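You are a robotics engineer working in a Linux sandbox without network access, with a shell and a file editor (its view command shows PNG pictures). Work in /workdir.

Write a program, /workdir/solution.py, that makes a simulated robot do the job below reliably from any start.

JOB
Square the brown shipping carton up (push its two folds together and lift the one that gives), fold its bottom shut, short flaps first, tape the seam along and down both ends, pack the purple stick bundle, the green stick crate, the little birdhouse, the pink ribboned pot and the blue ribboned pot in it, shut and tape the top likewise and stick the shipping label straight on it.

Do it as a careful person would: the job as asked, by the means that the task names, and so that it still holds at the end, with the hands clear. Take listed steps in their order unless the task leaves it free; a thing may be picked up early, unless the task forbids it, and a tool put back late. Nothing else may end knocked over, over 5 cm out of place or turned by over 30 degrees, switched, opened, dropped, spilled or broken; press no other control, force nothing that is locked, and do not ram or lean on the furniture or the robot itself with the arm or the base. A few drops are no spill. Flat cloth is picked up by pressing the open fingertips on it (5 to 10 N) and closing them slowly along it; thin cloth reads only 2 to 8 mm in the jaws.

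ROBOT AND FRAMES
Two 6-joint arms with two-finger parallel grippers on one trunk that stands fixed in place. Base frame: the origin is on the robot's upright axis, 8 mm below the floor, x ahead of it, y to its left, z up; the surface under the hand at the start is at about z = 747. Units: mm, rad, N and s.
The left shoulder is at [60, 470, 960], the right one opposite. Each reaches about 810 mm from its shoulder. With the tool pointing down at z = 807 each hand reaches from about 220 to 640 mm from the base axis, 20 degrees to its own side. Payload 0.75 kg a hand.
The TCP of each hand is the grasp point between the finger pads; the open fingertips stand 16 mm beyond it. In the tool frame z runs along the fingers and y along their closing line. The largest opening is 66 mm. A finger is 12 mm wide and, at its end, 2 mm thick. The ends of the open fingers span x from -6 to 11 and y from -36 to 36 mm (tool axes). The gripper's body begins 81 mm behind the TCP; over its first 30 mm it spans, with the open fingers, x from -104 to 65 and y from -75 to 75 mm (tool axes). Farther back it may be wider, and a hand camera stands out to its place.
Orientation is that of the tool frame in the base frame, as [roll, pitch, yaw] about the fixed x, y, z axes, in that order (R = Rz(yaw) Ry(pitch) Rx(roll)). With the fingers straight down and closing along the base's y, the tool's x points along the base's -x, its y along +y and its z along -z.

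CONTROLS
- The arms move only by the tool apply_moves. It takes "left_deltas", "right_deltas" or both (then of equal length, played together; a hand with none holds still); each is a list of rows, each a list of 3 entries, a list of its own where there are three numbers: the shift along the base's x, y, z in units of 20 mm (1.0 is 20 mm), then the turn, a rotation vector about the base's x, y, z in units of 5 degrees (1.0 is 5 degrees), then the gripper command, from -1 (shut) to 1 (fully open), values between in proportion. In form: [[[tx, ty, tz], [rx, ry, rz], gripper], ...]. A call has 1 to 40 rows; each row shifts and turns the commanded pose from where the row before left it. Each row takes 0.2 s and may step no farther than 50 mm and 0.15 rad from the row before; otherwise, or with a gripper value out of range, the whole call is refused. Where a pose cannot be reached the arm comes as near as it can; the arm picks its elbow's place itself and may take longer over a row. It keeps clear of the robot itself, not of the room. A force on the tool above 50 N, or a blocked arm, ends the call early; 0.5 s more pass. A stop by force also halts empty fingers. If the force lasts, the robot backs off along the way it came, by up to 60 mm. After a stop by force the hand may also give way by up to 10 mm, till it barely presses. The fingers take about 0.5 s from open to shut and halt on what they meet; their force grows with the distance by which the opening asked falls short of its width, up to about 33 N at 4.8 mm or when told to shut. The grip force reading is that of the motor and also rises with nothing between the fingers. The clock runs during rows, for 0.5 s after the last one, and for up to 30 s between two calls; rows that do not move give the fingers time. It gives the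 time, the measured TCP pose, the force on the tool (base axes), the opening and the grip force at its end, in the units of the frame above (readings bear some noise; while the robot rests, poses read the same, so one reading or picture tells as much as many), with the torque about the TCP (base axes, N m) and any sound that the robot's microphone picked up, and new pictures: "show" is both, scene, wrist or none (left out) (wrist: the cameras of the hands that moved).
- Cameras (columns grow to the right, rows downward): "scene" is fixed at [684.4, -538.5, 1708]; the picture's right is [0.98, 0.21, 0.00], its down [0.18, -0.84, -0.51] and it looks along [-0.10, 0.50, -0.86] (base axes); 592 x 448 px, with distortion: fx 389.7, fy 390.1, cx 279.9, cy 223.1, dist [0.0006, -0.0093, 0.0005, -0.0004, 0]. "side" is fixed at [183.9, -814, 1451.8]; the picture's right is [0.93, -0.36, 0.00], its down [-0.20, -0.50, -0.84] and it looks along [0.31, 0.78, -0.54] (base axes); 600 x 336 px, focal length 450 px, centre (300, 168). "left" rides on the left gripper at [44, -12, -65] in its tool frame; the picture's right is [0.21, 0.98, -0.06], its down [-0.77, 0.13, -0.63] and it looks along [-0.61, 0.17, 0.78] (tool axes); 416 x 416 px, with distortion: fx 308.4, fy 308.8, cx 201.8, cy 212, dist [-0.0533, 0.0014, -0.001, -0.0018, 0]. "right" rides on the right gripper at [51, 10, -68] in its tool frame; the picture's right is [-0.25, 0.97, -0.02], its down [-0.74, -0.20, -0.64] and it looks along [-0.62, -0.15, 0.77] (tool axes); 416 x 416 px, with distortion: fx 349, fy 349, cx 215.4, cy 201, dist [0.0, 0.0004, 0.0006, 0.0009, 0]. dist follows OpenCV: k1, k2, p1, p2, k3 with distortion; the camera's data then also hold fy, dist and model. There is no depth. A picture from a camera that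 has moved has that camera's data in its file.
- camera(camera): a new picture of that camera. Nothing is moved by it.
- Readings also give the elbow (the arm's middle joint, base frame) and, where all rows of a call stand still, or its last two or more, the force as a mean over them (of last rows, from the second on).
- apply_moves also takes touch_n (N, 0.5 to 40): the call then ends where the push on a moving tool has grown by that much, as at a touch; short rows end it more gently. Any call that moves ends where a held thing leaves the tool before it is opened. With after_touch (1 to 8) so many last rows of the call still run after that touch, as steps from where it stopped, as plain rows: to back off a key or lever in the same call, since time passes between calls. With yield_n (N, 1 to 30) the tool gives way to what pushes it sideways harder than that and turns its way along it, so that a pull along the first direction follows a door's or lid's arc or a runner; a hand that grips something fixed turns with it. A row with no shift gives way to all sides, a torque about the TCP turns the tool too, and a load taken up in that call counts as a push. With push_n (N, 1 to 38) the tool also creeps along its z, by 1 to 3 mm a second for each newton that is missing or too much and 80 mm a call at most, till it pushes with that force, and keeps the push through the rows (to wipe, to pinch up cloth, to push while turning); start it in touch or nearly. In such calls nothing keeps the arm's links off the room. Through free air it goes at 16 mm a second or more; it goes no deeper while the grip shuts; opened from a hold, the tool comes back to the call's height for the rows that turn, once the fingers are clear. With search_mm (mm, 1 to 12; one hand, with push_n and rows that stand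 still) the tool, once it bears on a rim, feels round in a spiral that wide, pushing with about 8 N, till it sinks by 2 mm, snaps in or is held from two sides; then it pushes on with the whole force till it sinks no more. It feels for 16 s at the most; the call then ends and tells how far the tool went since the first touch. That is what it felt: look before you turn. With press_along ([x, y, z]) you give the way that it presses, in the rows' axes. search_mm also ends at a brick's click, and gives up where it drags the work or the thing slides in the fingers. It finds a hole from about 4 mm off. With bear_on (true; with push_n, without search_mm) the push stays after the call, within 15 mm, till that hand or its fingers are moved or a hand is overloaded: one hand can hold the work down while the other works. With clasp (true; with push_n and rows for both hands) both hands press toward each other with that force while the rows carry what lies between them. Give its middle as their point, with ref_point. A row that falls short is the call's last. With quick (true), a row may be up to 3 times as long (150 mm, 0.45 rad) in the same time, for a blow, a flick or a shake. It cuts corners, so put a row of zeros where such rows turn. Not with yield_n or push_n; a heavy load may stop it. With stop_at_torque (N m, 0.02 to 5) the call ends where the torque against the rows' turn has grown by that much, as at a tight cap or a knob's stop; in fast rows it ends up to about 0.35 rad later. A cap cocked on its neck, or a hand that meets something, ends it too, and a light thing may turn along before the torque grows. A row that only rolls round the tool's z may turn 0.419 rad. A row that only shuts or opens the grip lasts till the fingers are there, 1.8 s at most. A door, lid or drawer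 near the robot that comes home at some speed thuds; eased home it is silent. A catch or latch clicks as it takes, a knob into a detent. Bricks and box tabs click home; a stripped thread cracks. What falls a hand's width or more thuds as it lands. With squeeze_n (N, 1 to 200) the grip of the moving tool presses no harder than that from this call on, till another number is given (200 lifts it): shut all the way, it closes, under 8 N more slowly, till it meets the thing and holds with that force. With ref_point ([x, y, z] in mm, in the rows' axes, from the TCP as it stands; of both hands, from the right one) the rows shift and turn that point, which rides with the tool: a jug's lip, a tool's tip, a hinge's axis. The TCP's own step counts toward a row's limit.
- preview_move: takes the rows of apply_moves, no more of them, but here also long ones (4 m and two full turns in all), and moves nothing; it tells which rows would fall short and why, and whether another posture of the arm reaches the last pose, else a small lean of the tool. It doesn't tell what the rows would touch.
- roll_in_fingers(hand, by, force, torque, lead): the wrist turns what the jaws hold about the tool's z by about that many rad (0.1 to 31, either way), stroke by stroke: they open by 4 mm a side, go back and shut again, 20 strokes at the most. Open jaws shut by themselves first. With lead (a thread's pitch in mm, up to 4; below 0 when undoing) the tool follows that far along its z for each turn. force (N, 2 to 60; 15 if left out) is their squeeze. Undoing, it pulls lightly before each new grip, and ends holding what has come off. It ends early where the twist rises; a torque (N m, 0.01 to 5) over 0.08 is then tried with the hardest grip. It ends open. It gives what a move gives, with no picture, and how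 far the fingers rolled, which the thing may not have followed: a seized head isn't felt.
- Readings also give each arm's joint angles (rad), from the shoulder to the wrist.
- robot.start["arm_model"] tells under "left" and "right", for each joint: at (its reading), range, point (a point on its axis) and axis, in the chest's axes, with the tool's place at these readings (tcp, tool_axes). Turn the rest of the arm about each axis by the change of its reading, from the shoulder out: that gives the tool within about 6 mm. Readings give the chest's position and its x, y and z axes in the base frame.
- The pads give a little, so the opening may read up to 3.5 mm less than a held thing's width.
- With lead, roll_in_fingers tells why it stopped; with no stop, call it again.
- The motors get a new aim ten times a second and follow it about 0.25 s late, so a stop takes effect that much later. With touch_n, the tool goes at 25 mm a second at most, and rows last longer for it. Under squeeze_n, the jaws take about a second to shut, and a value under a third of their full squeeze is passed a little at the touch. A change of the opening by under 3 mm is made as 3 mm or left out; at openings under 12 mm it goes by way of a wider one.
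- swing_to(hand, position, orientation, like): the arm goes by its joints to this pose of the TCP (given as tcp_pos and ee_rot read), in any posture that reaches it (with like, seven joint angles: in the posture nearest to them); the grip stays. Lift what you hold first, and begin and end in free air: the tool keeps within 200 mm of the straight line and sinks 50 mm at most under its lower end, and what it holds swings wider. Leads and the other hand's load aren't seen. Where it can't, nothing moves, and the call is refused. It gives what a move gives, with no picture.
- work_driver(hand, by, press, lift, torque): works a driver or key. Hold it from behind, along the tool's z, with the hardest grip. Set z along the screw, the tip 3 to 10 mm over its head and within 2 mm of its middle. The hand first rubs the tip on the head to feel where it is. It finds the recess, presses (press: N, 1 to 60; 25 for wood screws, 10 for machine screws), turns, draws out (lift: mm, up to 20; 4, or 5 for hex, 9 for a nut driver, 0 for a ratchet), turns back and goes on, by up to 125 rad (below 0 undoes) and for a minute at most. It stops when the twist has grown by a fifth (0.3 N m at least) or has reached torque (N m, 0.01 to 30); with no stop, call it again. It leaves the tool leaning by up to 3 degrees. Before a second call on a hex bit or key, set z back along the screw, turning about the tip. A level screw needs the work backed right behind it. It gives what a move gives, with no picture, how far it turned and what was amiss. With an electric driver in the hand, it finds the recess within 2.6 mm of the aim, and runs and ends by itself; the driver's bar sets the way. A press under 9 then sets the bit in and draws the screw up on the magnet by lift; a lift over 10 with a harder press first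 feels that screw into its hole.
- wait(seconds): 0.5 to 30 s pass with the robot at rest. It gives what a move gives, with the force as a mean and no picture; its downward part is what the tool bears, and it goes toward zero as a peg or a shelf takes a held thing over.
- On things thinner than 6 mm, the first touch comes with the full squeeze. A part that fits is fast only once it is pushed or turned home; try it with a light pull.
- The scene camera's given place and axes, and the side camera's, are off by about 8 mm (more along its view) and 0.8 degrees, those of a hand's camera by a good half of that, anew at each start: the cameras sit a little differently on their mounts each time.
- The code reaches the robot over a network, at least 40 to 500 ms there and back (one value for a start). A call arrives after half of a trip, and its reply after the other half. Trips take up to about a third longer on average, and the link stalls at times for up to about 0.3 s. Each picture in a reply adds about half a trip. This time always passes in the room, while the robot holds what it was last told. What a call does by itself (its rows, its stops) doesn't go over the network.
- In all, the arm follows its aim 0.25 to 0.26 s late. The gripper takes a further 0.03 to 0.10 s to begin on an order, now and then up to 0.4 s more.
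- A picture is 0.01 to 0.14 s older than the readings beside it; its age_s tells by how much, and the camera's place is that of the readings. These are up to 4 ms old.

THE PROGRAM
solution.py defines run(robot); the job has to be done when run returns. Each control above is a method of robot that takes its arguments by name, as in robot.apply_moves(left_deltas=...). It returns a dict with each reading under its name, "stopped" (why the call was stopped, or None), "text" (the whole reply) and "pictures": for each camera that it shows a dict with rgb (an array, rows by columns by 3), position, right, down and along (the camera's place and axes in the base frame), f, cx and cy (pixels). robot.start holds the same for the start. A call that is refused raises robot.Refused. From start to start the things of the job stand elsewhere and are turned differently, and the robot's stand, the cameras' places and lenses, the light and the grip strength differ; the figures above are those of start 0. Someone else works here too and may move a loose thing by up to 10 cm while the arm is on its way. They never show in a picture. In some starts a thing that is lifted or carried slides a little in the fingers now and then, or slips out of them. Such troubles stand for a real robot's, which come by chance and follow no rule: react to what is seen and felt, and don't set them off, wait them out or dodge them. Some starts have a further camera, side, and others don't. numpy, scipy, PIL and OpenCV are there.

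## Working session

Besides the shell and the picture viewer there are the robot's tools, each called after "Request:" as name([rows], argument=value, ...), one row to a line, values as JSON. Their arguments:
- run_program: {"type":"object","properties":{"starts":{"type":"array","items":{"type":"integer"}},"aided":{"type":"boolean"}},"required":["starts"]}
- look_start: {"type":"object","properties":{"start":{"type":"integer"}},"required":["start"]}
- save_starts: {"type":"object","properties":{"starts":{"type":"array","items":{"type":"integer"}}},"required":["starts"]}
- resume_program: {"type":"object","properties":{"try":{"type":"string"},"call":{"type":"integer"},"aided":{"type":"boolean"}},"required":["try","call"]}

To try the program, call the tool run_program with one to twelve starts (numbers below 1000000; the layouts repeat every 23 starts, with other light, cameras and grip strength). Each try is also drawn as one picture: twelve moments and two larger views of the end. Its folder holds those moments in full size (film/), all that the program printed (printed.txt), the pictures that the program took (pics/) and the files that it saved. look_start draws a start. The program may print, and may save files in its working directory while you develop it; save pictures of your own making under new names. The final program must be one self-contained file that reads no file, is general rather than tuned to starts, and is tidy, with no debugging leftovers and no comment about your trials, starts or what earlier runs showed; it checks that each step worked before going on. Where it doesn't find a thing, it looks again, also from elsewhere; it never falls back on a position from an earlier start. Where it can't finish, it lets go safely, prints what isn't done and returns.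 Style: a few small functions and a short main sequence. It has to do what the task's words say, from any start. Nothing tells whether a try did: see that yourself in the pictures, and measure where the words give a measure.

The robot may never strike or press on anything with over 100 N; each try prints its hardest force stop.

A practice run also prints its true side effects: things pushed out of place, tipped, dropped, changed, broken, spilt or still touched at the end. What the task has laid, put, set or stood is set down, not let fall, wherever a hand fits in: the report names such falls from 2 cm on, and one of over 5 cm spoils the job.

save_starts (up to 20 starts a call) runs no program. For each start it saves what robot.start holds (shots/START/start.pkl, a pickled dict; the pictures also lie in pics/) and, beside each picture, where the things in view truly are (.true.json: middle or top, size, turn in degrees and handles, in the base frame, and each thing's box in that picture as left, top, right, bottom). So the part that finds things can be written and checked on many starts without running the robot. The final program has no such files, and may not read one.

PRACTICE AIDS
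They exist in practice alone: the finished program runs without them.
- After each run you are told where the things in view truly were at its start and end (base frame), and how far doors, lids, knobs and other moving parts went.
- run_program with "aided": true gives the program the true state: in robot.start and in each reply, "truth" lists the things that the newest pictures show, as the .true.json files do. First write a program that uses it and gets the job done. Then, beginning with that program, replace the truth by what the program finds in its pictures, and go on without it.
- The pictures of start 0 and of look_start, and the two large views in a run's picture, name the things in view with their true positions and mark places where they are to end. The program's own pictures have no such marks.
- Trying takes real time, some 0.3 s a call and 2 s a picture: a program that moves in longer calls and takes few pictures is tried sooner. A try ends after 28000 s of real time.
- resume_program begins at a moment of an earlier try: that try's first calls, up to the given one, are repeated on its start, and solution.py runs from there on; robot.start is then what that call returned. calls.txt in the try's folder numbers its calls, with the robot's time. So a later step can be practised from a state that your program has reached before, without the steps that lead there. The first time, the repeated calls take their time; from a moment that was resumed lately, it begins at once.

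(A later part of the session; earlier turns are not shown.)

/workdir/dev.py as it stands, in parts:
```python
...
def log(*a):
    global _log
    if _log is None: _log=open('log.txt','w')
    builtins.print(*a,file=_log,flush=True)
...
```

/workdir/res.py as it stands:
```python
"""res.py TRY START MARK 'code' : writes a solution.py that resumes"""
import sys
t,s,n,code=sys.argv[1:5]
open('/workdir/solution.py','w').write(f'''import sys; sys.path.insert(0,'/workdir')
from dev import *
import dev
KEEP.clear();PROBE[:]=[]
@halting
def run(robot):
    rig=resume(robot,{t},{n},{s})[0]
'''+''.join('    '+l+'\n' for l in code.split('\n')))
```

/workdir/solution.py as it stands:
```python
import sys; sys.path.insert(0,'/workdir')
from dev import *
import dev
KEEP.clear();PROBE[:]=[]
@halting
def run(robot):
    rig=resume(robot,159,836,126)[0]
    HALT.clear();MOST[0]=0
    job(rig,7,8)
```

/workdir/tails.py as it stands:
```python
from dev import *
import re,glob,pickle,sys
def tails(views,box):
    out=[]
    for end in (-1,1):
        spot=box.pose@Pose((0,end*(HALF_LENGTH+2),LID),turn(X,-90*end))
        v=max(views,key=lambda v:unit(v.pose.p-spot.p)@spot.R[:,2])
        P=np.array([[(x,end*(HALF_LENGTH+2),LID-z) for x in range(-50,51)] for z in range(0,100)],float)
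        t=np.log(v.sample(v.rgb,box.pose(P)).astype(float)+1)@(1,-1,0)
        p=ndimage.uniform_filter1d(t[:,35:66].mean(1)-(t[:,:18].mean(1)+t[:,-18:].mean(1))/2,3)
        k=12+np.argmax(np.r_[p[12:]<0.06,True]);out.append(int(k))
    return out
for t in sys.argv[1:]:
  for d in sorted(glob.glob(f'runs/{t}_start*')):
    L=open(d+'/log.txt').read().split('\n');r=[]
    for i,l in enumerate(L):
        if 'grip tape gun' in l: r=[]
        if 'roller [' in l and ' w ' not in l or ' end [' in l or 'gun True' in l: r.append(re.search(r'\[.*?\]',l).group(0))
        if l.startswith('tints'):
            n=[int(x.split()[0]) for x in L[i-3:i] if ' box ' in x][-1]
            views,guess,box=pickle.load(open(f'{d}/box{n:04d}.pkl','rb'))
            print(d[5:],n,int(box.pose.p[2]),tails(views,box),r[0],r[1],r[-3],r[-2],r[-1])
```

Request:
resume_program(try="159_start111", call=762, aided=true)

```text
start 111: the program ran to its end; ended at 2249 s after 369 calls; force stops 0; side effects: none; picture: runs/161_start111/film.png
truly, at the start (base frame, mm): brown shipping carton middle [426.0, 81.0, 737.0], turned -95.0 degrees; purple stick bundle middle [285.0, 307.0, 747.0], turned -72.0 degrees; brown shipping carton inside top [381.0, 85.0, 824.0], turned -95.0 degrees; green stick crate middle [371.0, 316.0, 751.0], turned -141.0 degrees; little birdhouse middle [620.0, -34.0, 766.0], turned -118.0 degrees; pink ribboned pot middle [599.0, 199.0, 766.0], turned 133.0 degrees; blue ribboned pot middle [535.0, 296.0, 766.0], turned -168.0 degrees; shipping label middle [672.0, -326.0, 811.0], turned -99.0 degrees; brown shipping carton back bottom flap middle [318.0, -80.0, 747.0], turned to 0.0 degrees (shut 90.0, open 0.0); brown shipping carton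 right bottom flap middle [319.0, -115.0, 740.0], turned to -0.0 degrees (shut 90.0, open 0.0); brown shipping carton back wall middle [411.0, -88.0, 747.0], turned to 178.0 degrees (shut 90.0, open 0.0); brown shipping carton right wall middle [408.0, -123.0, 740.0], turned to 2.0 degrees (shut 90.0, open 0.0); brown shipping carton back top flap middle [505.0, -96.0, 747.0], turned to 0.0 degrees (shut 90.0, open 0.0); brown shipping carton right top flap middle [498.0, -131.0, 740.0], turned to -0.0 degrees (shut 90.0, open 0.0); brown shipping carton front bottom flap middle [332.0, 89.0, 737.0], turned to 0.0 degrees (shut 90.0, open 0.0); brown shipping carton left bottom flap middle [339.0, 124.0, 744.0], turned to 0.0 degrees (shut 90.0, open 0.0)
truly, at the end (base frame, mm): brown shipping carton middle [436.0, 18.0, 788.0], turned -48.0 degrees; purple stick bundle middle [429.0, -63.0, 754.0], turned 162.0 degrees; brown shipping carton inside top [371.0, -40.0, 743.0], turned -48.0 degrees; green stick crate middle [323.0, -6.0, 759.0], turned -3.0 degrees; little birdhouse middle [395.0, -120.0, 774.0], turned 88.0 degrees; pink ribboned pot middle [398.0, -2.0, 771.0], turned 142.0 degrees; blue ribboned pot middle [328.0, -63.0, 771.0], turned 84.0 degrees; shipping label middle [669.0, -331.0, 811.0], turned -96.0 degrees; brown shipping carton left top flap middle [274.0, 67.0, 869.0], turned to -36.1 degrees (shut 90.0, open 0.0); brown shipping carton back top flap middle [290.0, -121.0, 872.0], turned to -39.6 degrees (shut 90.0, open 0.0); brown shipping carton right top flap middle [473.0, -153.0, 868.0], turned to -38.7 degrees (shut 90.0, open 0.0); brown shipping carton front top flap middle [456.0, 36.0, 872.0], turned to -39.5 degrees (shut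 90.0, open 0.0); brown shipping carton left wall middle [292.0, 48.0, 788.0], turned to 87.8 degrees (shut 90.0, open 0.0); brown shipping carton back wall middle [310.0, -102.0, 788.0], turned to 92.2 degrees (shut 90.0, open 0.0); brown shipping carton right wall middle [454.0, -133.0, 788.0], turned to 87.8 degrees (shut 90.0, open 0.0); red tape gun middle [429.0, -350.0, 764.0], turned -11.0 degrees
truly, parts that move: brown shipping carton back bottom flap turns from 90 (shut) to 0 (open) degrees: 0 at the start, -4.7 to 90.3 on the way, 90 at the end; brown shipping carton right bottom flap turns from 90 (shut) to 0 (open) degrees: -0 at the start, -0 to 96.2 on the way, 89.7 at the end; brown shipping carton back wall turns from 90 (shut) to 0 (open) degrees: 178 at the start, 91.9 to 178 on the way, 92.2 at the end; brown shipping carton right wall turns from 90 (shut) to 0 (open) degrees: 2 at the start, 2 to 88.1 on the way, 87.8 at the end; brown shipping carton back top flap turns from 90 (shut) to 0 (open) degrees: 0 at the start, -81.8 to 7.7 on the way, -39.6 at the end; brown shipping carton right top flap turns from 90 (shut) to 0 (open) degrees: -0 at the start, -80 to 25.5 on the way, -38.7 at the end; brown shipping carton front bottom flap turns from 90 (shut) to 0 (open) degrees: 0 at the start, -0.3 to 90.3 on the way, 90 at the end; brown shipping carton left bottom flap turns from 90 (shut) to 0 (open) degrees: 0 at the start, -1.5 to 98.7 on the way, 89.7 at the end
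```

```bash
cd /workdir && grep -v "unsettled\|true \|near" runs/161_start111/log.txt | cut -c1-130 | head -40; python3 res.py 159 126 836 "HALT.clear();MOST[0]=0
job(rig,7,8)"
```

```text
776 saw+ little birdhouse [598 -59 738] 65 0.93 err [-2 -2]
781 saw+ pink ribboned pot [603 196 738] 0 0.94 err [2 -2]
785 saw+ blue ribboned pot [540 292 738] 0 0.97 err [3 -2]
815 box [377 -45 791] moved [0 1] -0 shear 0 [-42 -7 -41 -7] 0.97 4
847 box [378 -44 791] moved [1 1] -1 shear 0 [-10 -6 -11 -7] 0.97 4
aside little birdhouse right [598 -59] to [634 -153] 0
854 saw little birdhouse [599 -60 738] 67 0.00 err [0 -3]
860 saw+ little birdhouse [595 -69 738] 66 0.84 err [-4 -11]
   closer 0.75 [ 0.  -0.1]
   lag [-1.3  0.1 -0.9] centred -2.2
877 grip little birdhouse right 47.2
886 saw little birdhouse [633 -153 738] 62 0.91 err [-4 -12]
920 box [376 -44 791] moved [-2 0] -0 shear 0 [-11 -37 -11 -39] 0.97 4
952 box [375 -44 791] moved [-1 0] 1 shear 0 [-40 -35 -41 -39] 0.97 4
957 saw+ little birdhouse [635 -143 738] 63 0.92 err [-2 -2]
964 saw+ pink ribboned pot [603 197 738] 0 0.94 err [2 -1]
968 saw+ blue ribboned pot [540 293 738] 1 0.97 err [2 -2]
stowage 8.5 r-30[-36 -72 -135]0.12 l-42[48 12 -15]0.04 l-30[-48 12 -150]0.28
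975 saw little birdhouse [636 -146 738] 63 0.95 err [-1 -5]
   closer 0.95 [0.5 0.7]
   lag [-2.9 -2.  -1.8] centred 3.6
992 grip little birdhouse right 44.8
   stowed True [1 0 32] tilt 0
1028 box [375 -44 791] moved [0 0] 0 shear 0 [-40 -36 -41 -39] 0.97 4
1036 saw pink ribboned pot [604 197 738] -1 0.92 err [2 0]
   closer 0.85 [-0.6 -0.3]
   lag [-0.7  0.5  0.9] centred -147.2
1048 grip pink ribboned pot left 47.6
   stowed True [-1 -1 29] tilt 4
1080 box [374 -43 791] moved [0 0] -0 shear 0 [-40 -35 -41 -39] 0.97 4
1089 saw blue ribboned pot [540 293 738] 0 0.93 err [3 -2]
   closer 0.92 [-0.4  0.2]
   lag [-1.6  0.1  0.2] centred 2.7
1103 grip blue ribboned pot left 49.2
   stowed True [0 2 29] tilt 5
1131 box [374 -44 791] moved [0 0] 0 shear 0 [-41 -35 -41 -39] 0.96 4
== mark 1131 6 packing it 426s clock 2249
```

Request:
resume_program(try="159_start126", call=836, aided=true)

```text
start 126: the program ran to its end; ended at 2097 s after 183 calls; force stops 0; side effects: none; picture: runs/162_start126/film.png
truly, at the start (base frame, mm): brown shipping carton middle [464.0, 150.0, 738.0], turned -89.0 degrees; purple stick bundle middle [642.0, 385.0, 748.0], turned 125.0 degrees; brown shipping carton inside top [420.0, 150.0, 825.0], turned -89.0 degrees; green stick crate middle [304.0, 442.0, 752.0], turned -94.0 degrees; little birdhouse middle [466.0, 471.0, 767.0], turned -131.0 degrees; pink ribboned pot middle [507.0, 379.0, 767.0], turned -117.0 degrees; blue ribboned pot middle [675.0, 169.0, 767.0], turned -46.0 degrees; shipping label middle [673.0, -260.0, 811.0], turned -89.0 degrees; brown shipping carton back bottom flap middle [374.0, -21.0, 748.0], turned to 0.0 degrees (shut 90.0, open 0.0); brown shipping carton back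 wall middle [468.0, -19.0, 748.0], turned to 178.0 degrees (shut 90.0, open 0.0); brown shipping carton front bottom flap middle [370.0, 148.0, 738.0], turned to 0.0 degrees (shut 90.0, open 0.0); brown shipping carton left bottom flap middle [374.0, 184.0, 745.0], turned to 0.0 degrees (shut 90.0, open 0.0); brown shipping carton left wall middle [463.0, 186.0, 745.0], turned to 2.0 degrees (shut 90.0, open 0.0); brown shipping carton back top flap middle [562.0, -17.0, 748.0], turned to 0.0 degrees (shut 90.0, open 0.0); brown shipping carton front top flap middle [558.0, 152.0, 738.0], turned to 0.0 degrees (shut 90.0, open 0.0); red tape gun middle [432.0, -259.0, 765.0], turned 48.0 degrees
truly, at the end (base frame, mm): brown shipping carton middle [448.0, 15.0, 789.0], turned -41.0 degrees; purple stick bundle middle [446.0, -59.0, 755.0], turned 168.0 degrees; brown shipping carton inside top [391.0, -50.0, 744.0], turned -41.0 degrees; green stick crate middle [330.0, -18.0, 759.0], turned 2.0 degrees; little birdhouse middle [419.0, -127.0, 774.0], turned -177.0 degrees; pink ribboned pot middle [407.0, 0.0, 772.0], turned -96.0 degrees; blue ribboned pot middle [347.0, -83.0, 772.0], turned -140.0 degrees; shipping label middle [673.0, -260.0, 811.0], turned -89.0 degrees; brown shipping carton back top flap middle [364.0, -85.0, 839.0], turned to 90.2 degrees (shut 90.0, open 0.0); brown shipping carton left top flap middle [333.0, 1.0, 835.0], turned to 90.0 degrees (shut 90.0, open 0.0); brown shipping carton back wall middle [335.0, -117.0, 789.0], turned to 91.0 degrees (shut 90.0, open 0.0); brown shipping carton left wall middle [300.0, 29.0, 789.0], turned to 89.0 degrees (shut 90.0, open 0.0); brown shipping carton right top flap middle [450.0,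 -103.0, 835.0], turned to 90.0 degrees (shut 90.0, open 0.0); red tape gun middle [451.0, -288.0, 765.0], turned 48.0 degrees; brown shipping carton front top flap middle [419.0, -17.0, 839.0], turned to 90.3 degrees (shut 90.0, open 0.0); brown shipping carton right wall middle [483.0, -131.0, 789.0], turned to 89.0 degrees (shut 90.0, open 0.0)
truly, parts that move: brown shipping carton back bottom flap turns from 90 (shut) to 0 (open) degrees: 0 at the start, -4.3 to 90.3 on the way, 90 at the end; brown shipping carton back wall turns from 90 (shut) to 0 (open) degrees: 178 at the start, 90.7 to 178 on the way, 91 at the end; brown shipping carton front bottom flap turns from 90 (shut) to 0 (open) degrees: 0 at the start, 0 to 90.3 on the way, 90 at the end; brown shipping carton left bottom flap turns from 90 (shut) to 0 (open) degrees: 0 at the start, 0 to 97.5 on the way, 89.7 at the end; brown shipping carton left wall turns from 90 (shut) to 0 (open) degrees: 2 at the start, 2 to 89.3 on the way, 89 at the end; brown shipping carton back top flap turns from 90 (shut) to 0 (open) degrees: 0 at the start, -82.4 to 90.3 on the way, 90.2 at the end; brown shipping carton front top flap turns from 90 (shut) to 0 (open) degrees: 0 at the start, -82.4 to 90.3 on the way, 90.3 at the end; brown shipping carton left top flap turns from 90 (shut) to 0 (open) degrees: 0 at the start, -76.3 to 96.2 on the way, 90 at the end
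```

```bash
cd /workdir && cat > tp.sh <<'EOF'
for f in $*; do grep -E "true roller|heard|   roller|TROUBLE|STOP.*force|lost|tints|tilts|grip tape|^back" runs/$f/log.txt | sed -E 's/ +~ [0-9]+ heard: //; s/ +roller / /; s/ \[.[a-z_0-9]+.,.*//' | tr '\n' ' ' | sed -E 's/ ?[0-9]+ grip tape gun right/\n/g; s/rip, /r/g; s/rip/r/g; s/ +/ /g' | cut -c1-400; echo; done
EOF
sh tp.sh 162_start126; python3 tails.py 162 | cut -c1-40
```

```text
 21.8 true [4 -179 31] tilts -22 -22 -30 -36 67 67 56 r [3 -125 -31] 1.1 1 r [2 -127 -8] 1.1 1 r r rrr [0 -43 17] 0.0 1 rr [-1 22 17] 0.0 1 rr rr [1 155 9] 0.0 1 r [1 132 -11] 0.7 1 r [3 126 -37] 1.1 1 snap back [17 -36] 0 tints [21 21 20 14 14 14 19] 

162_start126 1019 790 [74, 100] [4 -179 
```

```bash
cd /workdir; cat src/g_square.py; cat src/m_main.py
```

```text
# ---------------------------------------------------------------- squaring and turning the carton

NAIL = vec(8, 0, 16)
# By how many degrees the carton is opened and tipped and the left hand leans, and the hands' push.
BREAKING = [(5, 0, 17, 12), (8, 0, 17, 18), (15, 0, 17, 16), (27, 0, 17, 12)]
SQUARING = [(40, 0, 17, 10), (60, 1, 18, 8), (75, 6, 24, 7), (90, 14, 30, 7), (107, 25, 36, 7), (128, 37, 44, 8),
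            (107, 23, 38, 5), (92, 12, 33, 3), (80, 6, 28, 1), (68, 3, 22, 0)]


def squeezing(flat, rows, gap=0, lifts=(0, 0)):
    """The ways of both hands, each with the edges of its fingertips on one of the carton's two folds."""
    def steps(opened, tipped, lean, force):
        foot = vec(0, -120 - 115 * (1 - np.cos(np.radians(min(opened, 75)))), CARD)
        folds = foot + turn(X, tipped) @ Y * 240, foot - turn(X, tipped - opened) @ Y * 170
        return [Step(flat @ placed(NAIL, fold + vec(0, side * gap, lift), turn(X, -side * tilt) @ turn(Z, 90 * side) @ DOWN),
                     16, flat.R @ unit(folds[1] - folds[0]) * force * side)
                for side, fold, tilt, lift in zip((1, -1), folds, (lean, 8), lifts)]

    return list(zip(*(steps(*row) for row in rows)))


def beside_folds(flat, force, gap, lifts):
    return squeezing(flat, [(2, 0, 17, force)], gap, lifts)


def squaring(flat):
    return list(zip(beside_folds(flat, 0, 9, (100, 100)), beside_folds(flat, 0, 9, (0, 0)), squeezing(flat, SQUARING)))


def break_open(rig, flat, height):
    """Pushes the folds together and lifts the right one; tells whether the carton gave.

    It gives only if the fingertips bear on the creases themselves, so their heights are taken from the table."""
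    def nails():
        return np.array([flat.inv(arm.pose(NAIL)) for arm in rig.arms])

    rig.both(beside_folds(flat, 0, 9, (12, 6)), speed=90)
    rig.settle(*rig.arms)
    rig.both([Step(step.to, None, -3 * Z) for step, in beside_folds(flat, 0, 9, (-4, -12))], speed=25)
    wanted = nails()[:, 2] + (0.3, height)
    lifts = wanted - (CARD, CARD + 6)
    for gain in (1, 0.8, 0.6, 0.5, 0.5, 0.5, 0.5, 0):
        rig.both(beside_folds(flat, 0, 9, lifts), speed=25)
        rig.both(beside_folds(flat, 3, 0, lifts), speed=25)
        miss = nails()[:, 2] - wanted
        log('   miss',miss)
        if np.abs(miss).max() < 0.9:
            break
        for gap in (0, 18) if gain and miss.max() > 2.5 else ():
            rig.both(beside_folds(flat, 0, gap, (12, 6)), speed=50)
        lifts -= gain * miss
    rig.both(beside_folds(flat, 8, 0, lifts))
    span = np.linalg.norm(np.diff(nails(), axis=0));log(rig.robot.n,'wanted',wanted,'miss',miss,gain,'span %.0f'%span)
    if span > 398:
        for row in BREAKING:
            rig.both(squeezing(flat, [row], 0, lifts), speed=30);log('  F',*[round(np.linalg.norm(rig.robot.last[a.name+'_contact_force'])) for a in rig.arms])
        log('  span %.0f'%np.linalg.norm(np.diff(nails(), axis=0)))
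        if 6 < span - np.linalg.norm(np.diff(nails(), axis=0)) < 24:
            return True
    rig.both(beside_folds(flat, 4, 0, lifts), speed=50)
    for lift in (5, 100):
        rig.both(beside_folds(flat, 0, 12, (lift, lift)))
    return False


def opened(flat):
    """The tube that a flat carton springs back to once it has been squared."""
    return Carton(flat @ Pose((0, -112, 81), turn(Y, -90)), 24)


def square_up(rig):
    if rig.carton:
        return
    for height in (7.2, 8, 6.4, 7.2, 9, 5.5):
        slide_flat(rig, rig.flat_place)
        approach(rig, "flat carton", lambda pose: dict(zip(rig.arms, squaring(pose))))
        flat = rig.things["flat carton"]
        if break_open(rig, flat, height):
            break
        see(rig, "flat carton", [snap(rig, arm) for arm in rig.arms])
    else:
        raise Trouble("neither fold of the carton gives")
    rig.both(squeezing(flat, SQUARING), speed=60, rate=25)
    for gap, lifts in ((12, (10, 10)), (30, (110, 60))):
        rig.both(squeezing(flat, SQUARING[-1:], gap, lifts))
    del rig.room["flat carton"], rig.things["flat carton"]
    rig.bound_for = opened(flat)
    see_carton(rig, opened(flat), rig.arms, (1, 0, 0, 0, 0))
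    park(rig, rig.right)


def carried(box, end):
    """Poses of the carton from one rest to another, clear of the table in between."""
    def lowest(pose):
        return box.but(pose=pose).bulk()[0].outline(-1, 1)[:, 2].min()

    poses = [box.pose.toward(end, part) for part in np.linspace(0, 1, 7)]
    return [pose + Z * (lowest(end) + 22 - lowest(pose)) for pose in poses] + [end + -Z * 2]


def upending(box, place, slant, along, roll):
    """The way of a hand that takes the lying carton by its uppermost flap, stands it at a place and leaves."""
    grip = box.pose.inv @ box.flap(BACK, -8) @ placed(TIP, vec(0, along, 52), turn(X, slant) @ axes(-Z, y=X * roll))
    before, after = (pose @ grip @ Pose(-Z * 60) for pose in (box.pose, place))
    return [[Step(before, 50), box.pose @ grip, SHUTTING], [pose @ grip for pose in carried(box, place)],
            [None, 50, 50, 50, after]]


def carry_carton(rig, arm, way, end):
    expect(arm.width > 1, "the fingers missed the carton's flap")
    arm.held, rig.bound_for = "carton", end
    rig.go(arm, way, speed=70, rate=25)
    arm.held, rig.carton, rig.room["carton"] = None, end, end.bulk()


def place_for(rig, box):
    return rig.places.upright if box.lower.any() else rig.places.upturned


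def stand_up(rig, leaving=()):
    """Stands the lying carton at its place; the right hand, if it holds it, leaves by this way."""
    left, right = rig.arms
    box = rig.carton
    if box.pose.R[2, 2] > 0.5:
        return
    place = place_for(rig, box)
    styles = product((-15, -30, 0, -45), (60, 30), ROLLS)
    take, carry, leave = way = rig.choose(left, (upending(box, place, *style) for style in styles), ["carton"], 10)
    reach_carton(rig, {left: way})
    rig.go(left, take, speed=60);log(rig.robot.n,'flap',left.width)
    rig.go(right, leaving, speed=50)
    park(rig, right)
    carry_carton(rig, left, carry, box.but(pose=place, shear=box.shear / 2))
    rig.go(left, leave, speed=70)
    see_carton(rig, rig.carton, rig.arms, (box.shear != 0, 1, 1, 1, 1))


def clasping(start, goal, side, slant, roll):
    """The way of a hand that presses its fingertips on a wall, opposite the other, to shift the carton to a goal."""
    def step(pose, gap, lift, force=0):
        wall, R = Carton(pose).wall(side), turn(Y, 25) @ turn(X, -slant) @ axes(-Z, -X * roll)
        return Step(wall @ placed(NAIL * (roll, 1, 1), vec(gap, 0, 18 + lift), R), OPEN, -wall.R[:, 0] * force)

    rows = [(20, 70), (20, 0), (1, 0, 9), (1, 10, 9)]
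    return [step(start, *row) for row in rows] + [step(goal, *row) for row in rows[::-1]]


def shift_carton(rig, goal):
    rig.bound_for = rig.carton.but(pose=goal);log('slide',ints(goal.p-rig.carton.pose.p))
    for steps in approach_sides(rig, LONG, partial(clasping, rig.carton.pose, goal), (30, 42)):
        rig.both(steps, speed=50)
    see_carton(rig, rig.bound_for, rig.arms)


def toppling(box, place, pitch):
    """The way of a hand that takes the upturned carton by the end of a flap it stands on, lays it down and leaves."""
    grip = placed(TIP, vec(-HALF_WIDTH, -91, 24 - FLAP_END), turn(X, -pitch) @ axes(Y, y=-X))
    return [[Step(box.pose @ (grip + vec(0, -55, 110)), 30), box.pose @ (grip + -Y * 50)],
            [Step(box.pose @ grip, None, box.pose.R @ Y * 3), SHUTTING, box.pose @ grip],
            [pose @ grip for pose in carried(box, place)],
            [Step(place @ (grip + -X * 6), 16), None, None, place @ (grip + vec(-6, -65, 15))]]


def lying_down(rig):
    """The carton on its side, open toward the robot, and its pose there as seen from its other end."""
    return Carton(rig.places.lying, lower=SHUT), rig.places.lying @ Pose(R=turn(Y, 180))


def toppling_place(rig):
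    """Where there is room to lay the carton down; the hand and the gun have to fit between it and the table's edge."""
    place = level(385, -30, rig.places.upturned.p[2], 42)
    return place + Y * max(rig.table.distance(place.p + (65, -450, 0)), 0)


def lay_down(rig):
    """Lays the upturned carton on its side with the right hand; returns the way by which that hand can leave it."""
    def ways():
        return [toppling(rig.carton, toppled, pitch) for pitch in (32, 38, 26)]

    left, right = rig.arms
    (lying, toppled), close_by = lying_down(rig), ("carton", "table", "other arm")
    if max(rig.leeway(right, way, rig.blocks(right, close_by)) for way in ways()) < 8:
        shift_carton(rig, toppling_place(rig))
    box = rig.carton.pose
    bear, lift = rig.choose(left, (pressing(box((-60, 30, LID)), 30, 22, box.yaw + 90, *style)
                                   for style in product((30, 15), ROLLS)), close_by)
    near, take, lay, leave = rig.choose(right, ways(), close_by, 8)
    reach_carton(rig, {right: [near, take, lay, leave], left: [bear, lift]})
    rig.go(left, bear, speed=60)
    rig.go(right, near)
    rig.settle(right)
    braced(rig, right, take, speed=35);log(rig.robot.n,'topple',right.width)
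    rig.go(left, lift)
    park(rig, left)
    carry_carton(rig, right, lay, lying)
    return leave


def turn_over(rig):
    stand_up(rig, () if rig.carton.lower.any() else lay_down(rig))


# ---------------------------------------------------------------- the job

def seal(rig):
    """Shuts and tapes the upper end of the carton; flaps that some tape holds shut are only taped anew."""
    if rig.carton.upper.min() < 75:
        fold_shut(rig)
    space = rig.carton.bulk()[0].filling()
    tape_seam(rig, space if rig.packed else np.vstack([space, turning_space(rig)]))


def tidy_up(rig):
    """Takes the hands away; if the carton has kept the gun from its own place, that is seen to first."""
    box = rig.carton
    if apart(rig.things["tape gun"], rig.gun_home) > 35:
        if clearance(box.bulk()[0].filling(), solids("tape gun", rig.gun_home)) < 20:
            rig.bound_for = box.but(pose=box.pose + Y * 110)
            way = drawing(rig, rig.left, Z * LID, box.pose, rig.bound_for.pose)
            reach_carton(rig, {rig.left: way})
            rig.go(rig.left, way, speed=50)
            see_carton(rig, rig.bound_for, rig.arms)
        pick_up(rig, rig.right, "tape gun", holds("tape gun", 0)[1:])
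        hoist(rig, rig.right)
        set_down(rig, rig.right, rig.gun_home)
    park(rig, *rig.arms)


JOB = [("finding the things", take_stock), ("making room", make_room), ("squaring the carton", square_up),
       ("standing it up", stand_up), ("shutting and taping its bottom", seal), ("turning it over", turn_over),
       ("packing it", pack), ("shutting and taping its top", seal), ("sticking the label on", stick_label),
       ("putting the gun back", tidy_up)]


def let_go(rig, arms):
    """Puts back what these hands hold and takes them clear of everything."""
    for arm in arms:
        with suppress(Trouble):
            if arm.held not in rig.things:
                arm.unload()
                rig.go(arm, Step(arm.aim, min(arm.width + 15, OPEN)), None)
            braced(rig, arm, arm.goal @ Pose(-Z * 30) + Z * 70, speed=60)
    for arm in reversed(arms):
        with suppress(Trouble):
            if arm.held:
                set_down(rig, arm, rig.things[arm.held])
            park(rig, arm)


def persist(rig, step, arms, tries=4):
    """Does a step; after a mishap these hands get clear, find the carton anew and try again."""
    for attempt in range(1, tries + 1):
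        try:
            expect(not any(arm.held for arm in arms), "a hand could not put its load down")
            if attempt > 1 and rig.carton:
                see_carton(rig, rig.carton, arms, (rig.carton.shear != 0, 1, 1, 1, 1), [rig.bound_for])
            return step(rig)
        except Trouble:
            trouble_log(rig)
            let_go(rig, arms)
            if attempt == tries:
                raise


def run(robot):
    rig = Rig(robot)
    for k, (_, step) in enumerate(JOB):
        try:
            persist(rig, step, rig.arms)
        except Trouble as trouble:
            print(f"Stopped, as {trouble}. Not done: {', '.join(what for what, _ in JOB[k:])}.")
            return
    print("The carton is packed, taped and labelled.")
```

```bash
cd /workdir; cat src/l_clear.py; cat src/f_carry.py; cat /tmp/src_159/l_clear.py | head -120
```

```text
# ---------------------------------------------------------------- making room

SQUARING_SPOTS = grid((430, 450, 465), range(-40, 121, 20), (-12, -6, 0))


def swept(rig, ways, blocks=()):
    """The points low over the table that hands on these ways and these blocks take up."""
    points = np.vstack([step.to(hand_points(30)) for step in steps_of(ways) if step.to] + [block.filling() for block in blocks])
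    return points[points[:, 2] < rig.table.pose.p[2] + 80]


def passage(box, end):
    return [box.but(pose=pose).bulk()[0] for pose in carried(box, end)]


def squaring_space(rig, flat):
    return swept(rig, squaring(flat), solids("flat carton", flat) + passage(opened(flat), rig.places.upturned))


def turning_space(rig):
    upturned, (lying, toppled) = Carton(toppling_place(rig), upper=SHUT), lying_down(rig)
    return swept(rig, toppling(upturned, toppled, 32), passage(upturned, toppled) + passage(lying, rig.places.upright))


def roomy(rig, arm, name, pose, hold, least=-2):
    return rig.leeway(arm, reaching(name, pose, hold), rig.blocks(arm, (name, "other arm"))) > least


def grips_on(rig, name, least):
    return [(arm, hold) for skew, tilt, arm in product(SKEWS, (*TILTS, 62, -62, 70, -70), rig.arms)
            for hold in holds(name, tilt, skew) if roomy(rig, arm, name, rig.things[name], hold, least)]


def handy(rig, name, pose, doubt=0):
    """Tells whether a thing could be fetched from a pose in its turn; for a good, with the open carton at its place."""
    if name not in GOODS:
        return all(roomy(rig, rig.right, name, pose, GUN_GRIP @ Pose(R=turn(Z, skew))) for skew in (-doubt - 4, 0, doubt + 4))
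    before = list(GOODS)[:list(GOODS).index(name) + 1]
    blocks = rig.blocks(rig.left, ("flat carton", "other arm", *before))
    blocks += Carton(rig.places.upright, 0, [SPREAD - 12] * 4, SHUT).bulk()
    return any(access(rig, arm, name, pose, tilt, blocks) > doubt * 0.8 - 3 for tilt, arm in product(TILTS[:5], rig.arms))


def in_the_way(rig, space):
    return [name for name in (*GOODS, "tape gun") if clearance(space, rig.room[name]) < 12]


def free_spots(rig, name, near, space):
    """Poses for a thing on the table, the nearest first, clear of a space and of all other things; then tighter ones."""
    others = rig.blocks(rig.left, (name, "table", "other arm"))
    shifts = 70 * np.sinh(np.linspace(-2.45, 2.45, 41))
    moves = sorted(grid(shifts, shifts, shifts[8:33:2]), key=np.linalg.norm)
    for (gap, doubt), (*shift, arc) in product([(20, 6), (13, 1), (3, 0)], moves):
        pose = level(*near.p + (*shift, 0), near.yaw + 0.6 * arc)
        blocks = solids(name, pose)
        if (rig.table.distance(blocks[0].outline(0)).max() < -10
                and clearance(np.vstack([block.filling() for block in blocks]), others) > (22 if name in GOODS else 8)
                and clearance(space, blocks) > gap and handy(rig, name, pose, doubt)):
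            yield pose


def put_back(rig, arm, near, space):
    """Sets down what a hand holds at the nearest free spot to a pose."""
    for spot in free_spots(rig, arm.held, near, space):
        if roomy(rig, arm, arm.held, spot, arm.hold):
            log('back',ints((spot.p-near.p)[:2]),round((spot@near.inv).yaw))
            return set_down(rig, arm, spot)
    raise Trouble(f"the {arm.held} finds no room on the table")


def put_aside(rig, name, space):
    """Moves a thing to the nearest free spot; tells whether a hand could do that."""
    grips = grips_on(rig, name, -2) or grips_on(rig, name, -8)
    for spot in free_spots(rig, name, rig.things[name], space) if grips else ():
        for arm in rig.arms:
            fitting = [hold for hand, hold in grips if hand is arm and roomy(rig, arm, name, spot, hold)]
            if fitting:
                log('aside',name,arm.name,ints(rig.things[name].p[:2]),'to',ints(spot.p[:2]),round(spot.yaw-rig.things[name].yaw))
                pick_up(rig, arm, name, fitting)
                hoist(rig, arm)
                set_down(rig, arm, spot)
                park(rig, arm)
                return True
    return False


def make_room(rig):
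    """Moves aside what is in the way or hard to fetch, having chosen where the carton is to be squared."""
    def bother(flat):
        moves = sum(1 if name in GOODS else 2.5 for name in in_the_way(rig, squaring_space(rig, flat)))
        return 150 * moves + apart(flat, rig.things["flat carton"])

    flat = rig.flat_place = min((level(x, y, rig.table.pose.p[2], yaw) for x, y, yaw in SQUARING_SPOTS), key=bother);log('flat to',ints(flat.p),round(flat.yaw))
    gun_path = Block(rig.places.upright @ Pose((0, -50, 8)), (60, 480, 40))
    space = needed = np.vstack([squaring_space(rig, flat), turning_space(rig), gun_path.filling()])
    if "tape gun" in in_the_way(rig, squaring_space(rig, flat)) or not handy(rig, "tape gun", rig.things["tape gun"]):
        expect(put_aside(rig, "tape gun", squaring_space(rig, flat)), "the tape gun is in the way")
    for _ in range(9):
        awkward = [name for name in GOODS if name in in_the_way(rig, space) or not handy(rig, name, rig.things[name])]
        if not awkward:
            return
        if not any(put_aside(rig, name, space) for name in awkward):
            space = np.vstack([space, Block(rig.things[awkward[0]], (130, 130, 60)).filling()]);log('stuck',awkward)
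    expect(all(clearance(needed, rig.room[name]) > -10 for name in GOODS), "the table is too crowded")


def drawing(rig, arm, spot, start, goal):
    """The way of a hand that bears on a spot of the carton and draws it from one pose to another."""
    def way(slant, roll):
        bear, lift = pressing(start(spot), 50, 7, 120 * arm.side, slant, roll)
        return [bear, [carried_along(bear[-1], motion) for motion in motions], carried_along(lift, motions[-1])]

    motions = [start.toward(goal, part) @ start.inv for part in (0.5, 1)]
    ways = (way(*style) for style in product((0, 15, 30), ROLLS))
    return rig.choose(arm, ways, ("flat carton", "carton", "table", "other arm"))


def slide_flat(rig, goal):
    """Draws the flat carton to a goal with the fingertips on it; where they slip, they take it by its folds."""
    def drawn(flat):
        return {arm: drawing(rig, arm, (30, 130 * arm.side - 85, 2 * CARD), flat, goal) for arm in rig.arms}

    def clasped(flat):
        rows = [(0, 12, (70, 70)), (0, 12, (-3, -7)), (4, 0, (-3, -7))]
        stops = [(flat, *row) for row in rows] + [(goal, *row) for row in rows[::-1]]
        ways = zip(rig.arms, zip(*(beside_folds(*stop) for stop in stops)))
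        return {arm: rig.choose(arm, [way], ("flat carton", "table", "other arm")) for arm, way in ways}

    for plan in (drawn, drawn, clasped, clasped):
        if apart(rig.things["flat carton"], goal) < 12:
            return
        rig.move(approach(rig, "flat carton", plan), speed=50)
        remember(rig, "flat carton", goal)
        see(rig, "flat carton", [view for arm in rig.arms for view in overlook(rig, arm, goal((0, 100 * arm.side - 85, 0)))])
    expect(apart(rig.things["flat carton"], goal) < 20, "the flat carton does not slide")


# ---------------------------------------------------------------- handling loose things

SHUTTING, ROLLS = [None, 0, 0, 0, 0], (1, -1)
TILTS, SKEWS = (0, 15, -15, 30, -30, 42, -42, 52, -52), (0, 7, -7, 15, -15, 30, -30)
# The height at which each good is held, and the turn after which it can be held alike.
GOODS = {"purple stick bundle": (25, 180), "green stick crate": (27, 180), "little birdhouse": (42, 90),
         "pink ribboned pot": (48, 20), "blue ribboned pot": (48, 20)}
GUN_GRIP = placed(TIP, vec(-31, -17, -6), axes(-Z, X))
# The fingers slant in toward the gun's roll, and come level to the label's free end.
LEAD_INS = {"tape gun": vec(-18, 0, 80), "label": vec(-45, 0, 2)}
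# Fingers that lean much farther than this touch a surface with their smooth backs, not with their pads.
GRIPPING_SLANT = 39


def pad(side, opening=OPEN):
    """The end of one finger's pad, in the tool frame."""
    return TIP + Y * side * opening / 2


def pressing(spot, opening, force, heading, slant, roll):
    """The way of a hand that bears on a spot with its fingertips and leaves; it leans toward a heading."""
    touch = placed(TIP - X * roll * min(slant / 6, 6), spot, turn(Z, heading) @ turn(Y, slant) @ axes(-Z, -X * roll))
    return [[Step(touch + Z * 35, opening), touch, Step(touch, None, -Z * force)], [touch, touch + Z * 35]]


def braced(rig, arm, way, speed):
    """Leads one arm along a way, pausing at each step, while the other stays and takes up the sideways push."""
    other = rig.other(arm)
    for step in steps_of(way):
        rig.move({arm: step, other: Step(other.aim, None, other.force * Z - step.force * (X + Y))}, speed)


def approach(rig, name, plan):
    """Brings hands to the start of the ways planned for a thing's pose, anew if things have moved; returns the ways."""
    for _ in range(4):
        before = dict(rig.things)
        ways = plan(before[name])
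        rig.travel(ways)
        views = [snap(rig, arm) for arm in ways]
        if max(apart(see(rig, one, views), before[one]) for one in {name, *strays(rig, views)}) < 15:
            ways = {arm: carried_along(way, rig.things[name] @ before[name].inv) for arm, way in ways.items()}
            rig.travel(ways)
            return ways
    raise Trouble(f"the {name} does not stay in its place")


def carried_along(way, motion):
    if isinstance(way, (list, tuple)):
        return [carried_along(leg, motion) for leg in way]
    step = Step.of(way)
    return Step(step.to and motion @ step.to, step.grip, motion.R @ step.force)


def reaching(name, pose, hold):
    """The way of a hand to its hold on a thing."""
    before = hold + LEAD_INS.get(name, Z * 25 - hold.R[:, 2] * 55)
    return [Step(pose @ before, np.clip(THINGS[name].widths[1] + 20, 30, OPEN)), Step(pose @ hold)]


def holding(name, tilt):
    return Pose(Z * (GOODS[name][0] - abs(tilt) / 7), turn(Y, tilt) @ DOWN)


def holds(name, tilt, skew=0):
    """The poses of a hand on a thing, in the thing's frame; it may be askew as far as the open jaws allow."""
    if name not in GOODS:
        return [GUN_GRIP, GUN_GRIP @ Pose(-X * 8, turn(Z, 180))] * (tilt == skew == 0)
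    step, width = GOODS[name][1], 2 * THINGS[name].blocks[0].half[1]
    fits = abs(skew) <= min(OPEN - width, step / 2)
    return [Pose(R=turn(Z, angle + skew)) @ holding(name, tilt) for angle in range(0, 360, step) if fits]


def access(rig, arm, name, pose, tilt, blocks):
    return max(rig.leeway(arm, reaching(name, pose, hold), blocks) for hold in holds(name, tilt))


def close_in(rig, arm, name, hold):
    """Leads open fingers round a thing, with a last look from half way or, if that shows too little, from farther back."""
    def advance(part):
        before, grip = reaching(name, rig.things[name], hold)
        rig.go(arm, before.to.toward(grip.to, part), speed=60)
        rig.settle(arm)

    def found_from(part):
        advance(part)
        pose, fit = glance([snap(rig, arm)], name, rig.things[name]);log('   closer %.2f'%fit,(pose.p-rig.things[name].p)@arm.pose.R[:,:2])
        return fit > 0.2 and remember(rig, name, pose)

    if name in GOODS:
        expect(found_from(0.42) or found_from(0) or found_from(-0.5), f"the {name} is not where it was")
        advance(0.42)
    rig.go(arm, rig.things[name] @ hold, speed=50);centred_log(rig,arm,name)
    expect(np.linalg.norm(arm.pose.p - arm.goal.p) < 9, f"a finger has met the {name}")
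    rig.settle(arm)


def pick_up(rig, arm, name, grips, onward=()):
    """Grips a thing with the first of these poses in its own frame that the hand has room for, also when shifted onward."""
    def plan(pose):
        ways = (reaching(name, pose, hold) + [pose @ (hold + shift) for shift in onward] for hold in grips)
        return {arm: rig.choose(arm, ways, [name], 15 if name in GOODS else 6)}

    grip = approach(rig, name, plan)[arm][1].to
    hold = rig.things[name].inv @ grip
    close_in(rig, arm, name, hold)
    rig.go(arm, SHUTTING);log(rig.robot.n,'grip',name,arm.name,arm.width)
    least, most = THINGS[name].widths
    expect(least <= arm.width <= most, f"the fingers did not shut on the {name} as they should")
    arm.held, arm.hold, arm.gripped_width, arm.load = name, hold, arm.width, (THINGS[name].kg, hold.inv(X * 10))
    arm.cargo = np.vstack([block.outline(-1, 1) for block in solids(name, hold.inv)])
    del rig.room[name]


def lifting(rig, arm, pose):
    """The way up of a hand with its load. Held flat, the gun would sag in the fingers, so it is tipped on edge first."""
    def tipped(pitch, roll):
        gun = pose @ placed(arm.hold.p, arm.hold.p, turn(Y, pitch) @ turn(X, roll)) @ arm.hold
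        return gun + Z * (grip(arm.cargo)[:, 2].min() - gun(arm.cargo)[:, 2].min())

    grip = pose @ arm.hold
    if arm.held not in GOODS:
        tips = grid((30, 22, 15, 8), (55, -55, 45, -45, 35, -35, 20, -20), (0,))[:, :2]
        ways = ([*(tipped(*part * angles) for part in (0, 0.2, 0.45, 0.7, 1)), tipped(*angles) + Z * 60]
                for angles in sorted(tips, key=lambda angles: np.cos(np.radians(angles)).prod()))
        enough = min(rig.leeway(arm, grip, rig.blocks(arm, ["table"])) - 5, 2)
        with suppress(Trouble):
            return rig.choose(arm, ways, ["table"], enough, enough - 8)
    return [grip + Z * 15, grip + Z * 70]


def hoist(rig, arm):
    rig.go(arm, lifting(rig, arm, rig.things[arm.held]), speed=80)


def lower(rig, arm, grip, wider):
    """Sets down what a hand holds and opens the fingers by so much; returns where the thing then stands."""
    name, pose = arm.held, grip @ arm.hold.inv
    rig.go(arm, Step(grip + -Z, None, -2 * Z), speed=40)
    arm.unload()
    rig.go(arm, Step(grip, min(arm.width + wider, OPEN)), None, None)
    return remember(rig, name, pose)


def set_down(rig, arm, pose):
    """Carries what a hand holds to a pose on the table and leaves it there."""
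    name, hold = arm.held, arm.hold
    way = lifting(rig, arm, pose)[::-1]
    rig.travel({arm: way})
    rig.go(arm, way, speed=80)
    lower(rig, arm, pose @ hold, 25)
    rig.go(arm, reaching(name, pose, hold)[0].to, speed=80)
    see(rig, name, [snap(rig, arm)])


# ---------------------------------------------------------------- making room

SQUARING_SPOTS = grid((430, 450, 465), range(-40, 121, 20), (-12, -6, 0))


def swept(rig, ways, blocks=()):
    """The points low over the table that hands on these ways and these blocks take up."""
    points = np.vstack([step.to(hand_points(30)) for step in steps_of(ways) if step.to] + [block.filling() for block in blocks])
    return points[points[:, 2] < rig.table.pose.p[2] + 80]


def passage(box, end):
    return [box.but(pose=pose).bulk()[0] for pose in carried(box, end)]


def squaring_space(rig, flat):
    return swept(rig, squaring(flat), solids("flat carton", flat) + passage(opened(flat), rig.places.upturned))


def turning_space(rig):
    upturned, (lying, toppled) = Carton(toppling_place(rig), upper=SHUT), lying_down(rig)
    return swept(rig, toppling(upturned, toppled, 32), passage(upturned, toppled) + passage(lying, rig.places.upright))


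def roomy(rig, arm, name, pose, hold, least=-2):
    return rig.leeway(arm, reaching(name, pose, hold), rig.blocks(arm, (name, "other arm"))) > least


def grips_on(rig, name, least):
    return [(arm, hold) for skew, tilt, arm in product(SKEWS, (*TILTS, 62, -62, 70, -70), rig.arms)
            for hold in holds(name, tilt, skew) if roomy(rig, arm, name, rig.things[name], hold, least)]


def handy(rig, name, pose, doubt=0):
    """Tells whether a thing could be fetched from a pose in its turn; for a good, with the open carton at its place."""
    if name not in GOODS:
        return all(roomy(rig, rig.right, name, pose, GUN_GRIP @ Pose(R=turn(Z, skew))) for skew in (-doubt - 4, 0, doubt + 4))
    before = list(GOODS)[:list(GOODS).index(name) + 1]
    blocks = rig.blocks(rig.left, ("flat carton", "other arm", *before))
    blocks += Carton(rig.places.upright, 0, [SPREAD - 12] * 4, SHUT).bulk()
    return any(access(rig, arm, name, pose, tilt, blocks) > doubt * 0.8 - 3 for tilt, arm in product(TILTS[:5], rig.arms))


def in_the_way(rig, space):
    return [name for name in (*GOODS, "tape gun") if clearance(space, rig.room[name]) < 12]


def free_spots(rig, name, near, space):
    """Poses for a thing on the table, the nearest first, clear of a space and of all other things; then tighter ones."""
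    others = rig.blocks(rig.left, (name, "table", "other arm"))
    shifts = 70 * np.sinh(np.linspace(-2.45, 2.45, 41))
    moves = sorted(grid(shifts, shifts, shifts[8:33:2]), key=np.linalg.norm)
    for (gap, doubt), (*shift, arc) in product([(20, 6), (13, 1), (3, 0)], moves):
        pose = level(*near.p + (*shift, 0), near.yaw + 0.6 * arc)
        blocks = solids(name, pose)
        if (rig.table.distance(blocks[0].outline(0)).max() < -10
                and clearance(np.vstack([block.filling() for block in blocks]), others) > (22 if name in GOODS else 8)
                and clearance(space, blocks) > gap and handy(rig, name, pose, doubt)):
            yield pose


def put_back(rig, arm, near, space):
    """Sets down what a hand holds at the nearest free spot to a pose."""
    for spot in free_spots(rig, arm.held, near, space):
        if roomy(rig, arm, arm.held, spot, arm.hold):
            log('back',ints((spot.p-near.p)[:2]),round((spot@near.inv).yaw))
            return set_down(rig, arm, spot)
    raise Trouble(f"the {arm.held} finds no room on the table")


def put_aside(rig, name, space):
    """Moves a thing to the nearest free spot; tells whether a hand could do that."""
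    grips = grips_on(rig, name, -2) or grips_on(rig, name, -8)
    for spot in free_spots(rig, name, rig.things[name], space) if grips else ():
        for arm in rig.arms:
            fitting = [hold for hand, hold in grips if hand is arm and roomy(rig, arm, name, spot, hold)]
            if fitting:
                log('aside',name,arm.name,ints(rig.things[name].p[:2]),'to',ints(spot.p[:2]),round(spot.yaw-rig.things[name].yaw))
                pick_up(rig, arm, name, fitting)
                hoist(rig, arm)
                set_down(rig, arm, spot)
                park(rig, arm)
                return True
    return False


def make_room(rig):
    """Moves aside what is in the way or hard to fetch, having chosen where the carton is to be squared."""
    def bother(flat):
        moves = sum(1 if name in GOODS else 2.5 for name in in_the_way(rig, squaring_space(rig, flat)))
        return 150 * moves + apart(flat, rig.things["flat carton"])

    flat = rig.flat_place = min((level(x, y, rig.table.pose.p[2], yaw) for x, y, yaw in SQUARING_SPOTS), key=bother);log('flat to',ints(flat.p),round(flat.yaw))
    gun_path = Block(rig.places.upright @ Pose((0, -50, 8)), (60, 480, 40))
    space = needed = np.vstack([squaring_space(rig, flat), turning_space(rig), gun_path.filling()])
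    if "tape gun" in in_the_way(rig, squaring_space(rig, flat)) or not handy(rig, "tape gun", rig.things["tape gun"]):
        expect(put_aside(rig, "tape gun", squaring_space(rig, flat)), "the tape gun is in the way")
    for _ in range(9):
        awkward = [name for name in GOODS if name in in_the_way(rig, space) or not handy(rig, name, rig.things[name])]
        if not awkward:
            return
        if not any(put_aside(rig, name, space) for name in awkward):
            space = np.vstack([space, Block(rig.things[awkward[0]], (130, 130, 60)).filling()]);log('stuck',awkward)
    expect(all(clearance(needed, rig.room[name]) > -10 for name in GOODS), "the table is too crowded")


def drawing(rig, arm, spot, start, goal):
    """The way of a hand that bears on a spot of the carton and draws it from one pose to another."""
    def way(slant, roll):
        bear, lift = pressing(start(spot), 50, 7, 120 * arm.side, slant, roll)
        return [bear, [carried_along(bear[-1], motion) for motion in motions], carried_along(lift, motions[-1])]

    motions = [start.toward(goal, part) @ start.inv for part in (0.5, 1)]
    ways = (way(*style) for style in product((0, 15, 30), ROLLS))
    return rig.choose(arm, ways, ("flat carton", "carton", "table", "other arm"))


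def slide_carton(rig, goal):
```

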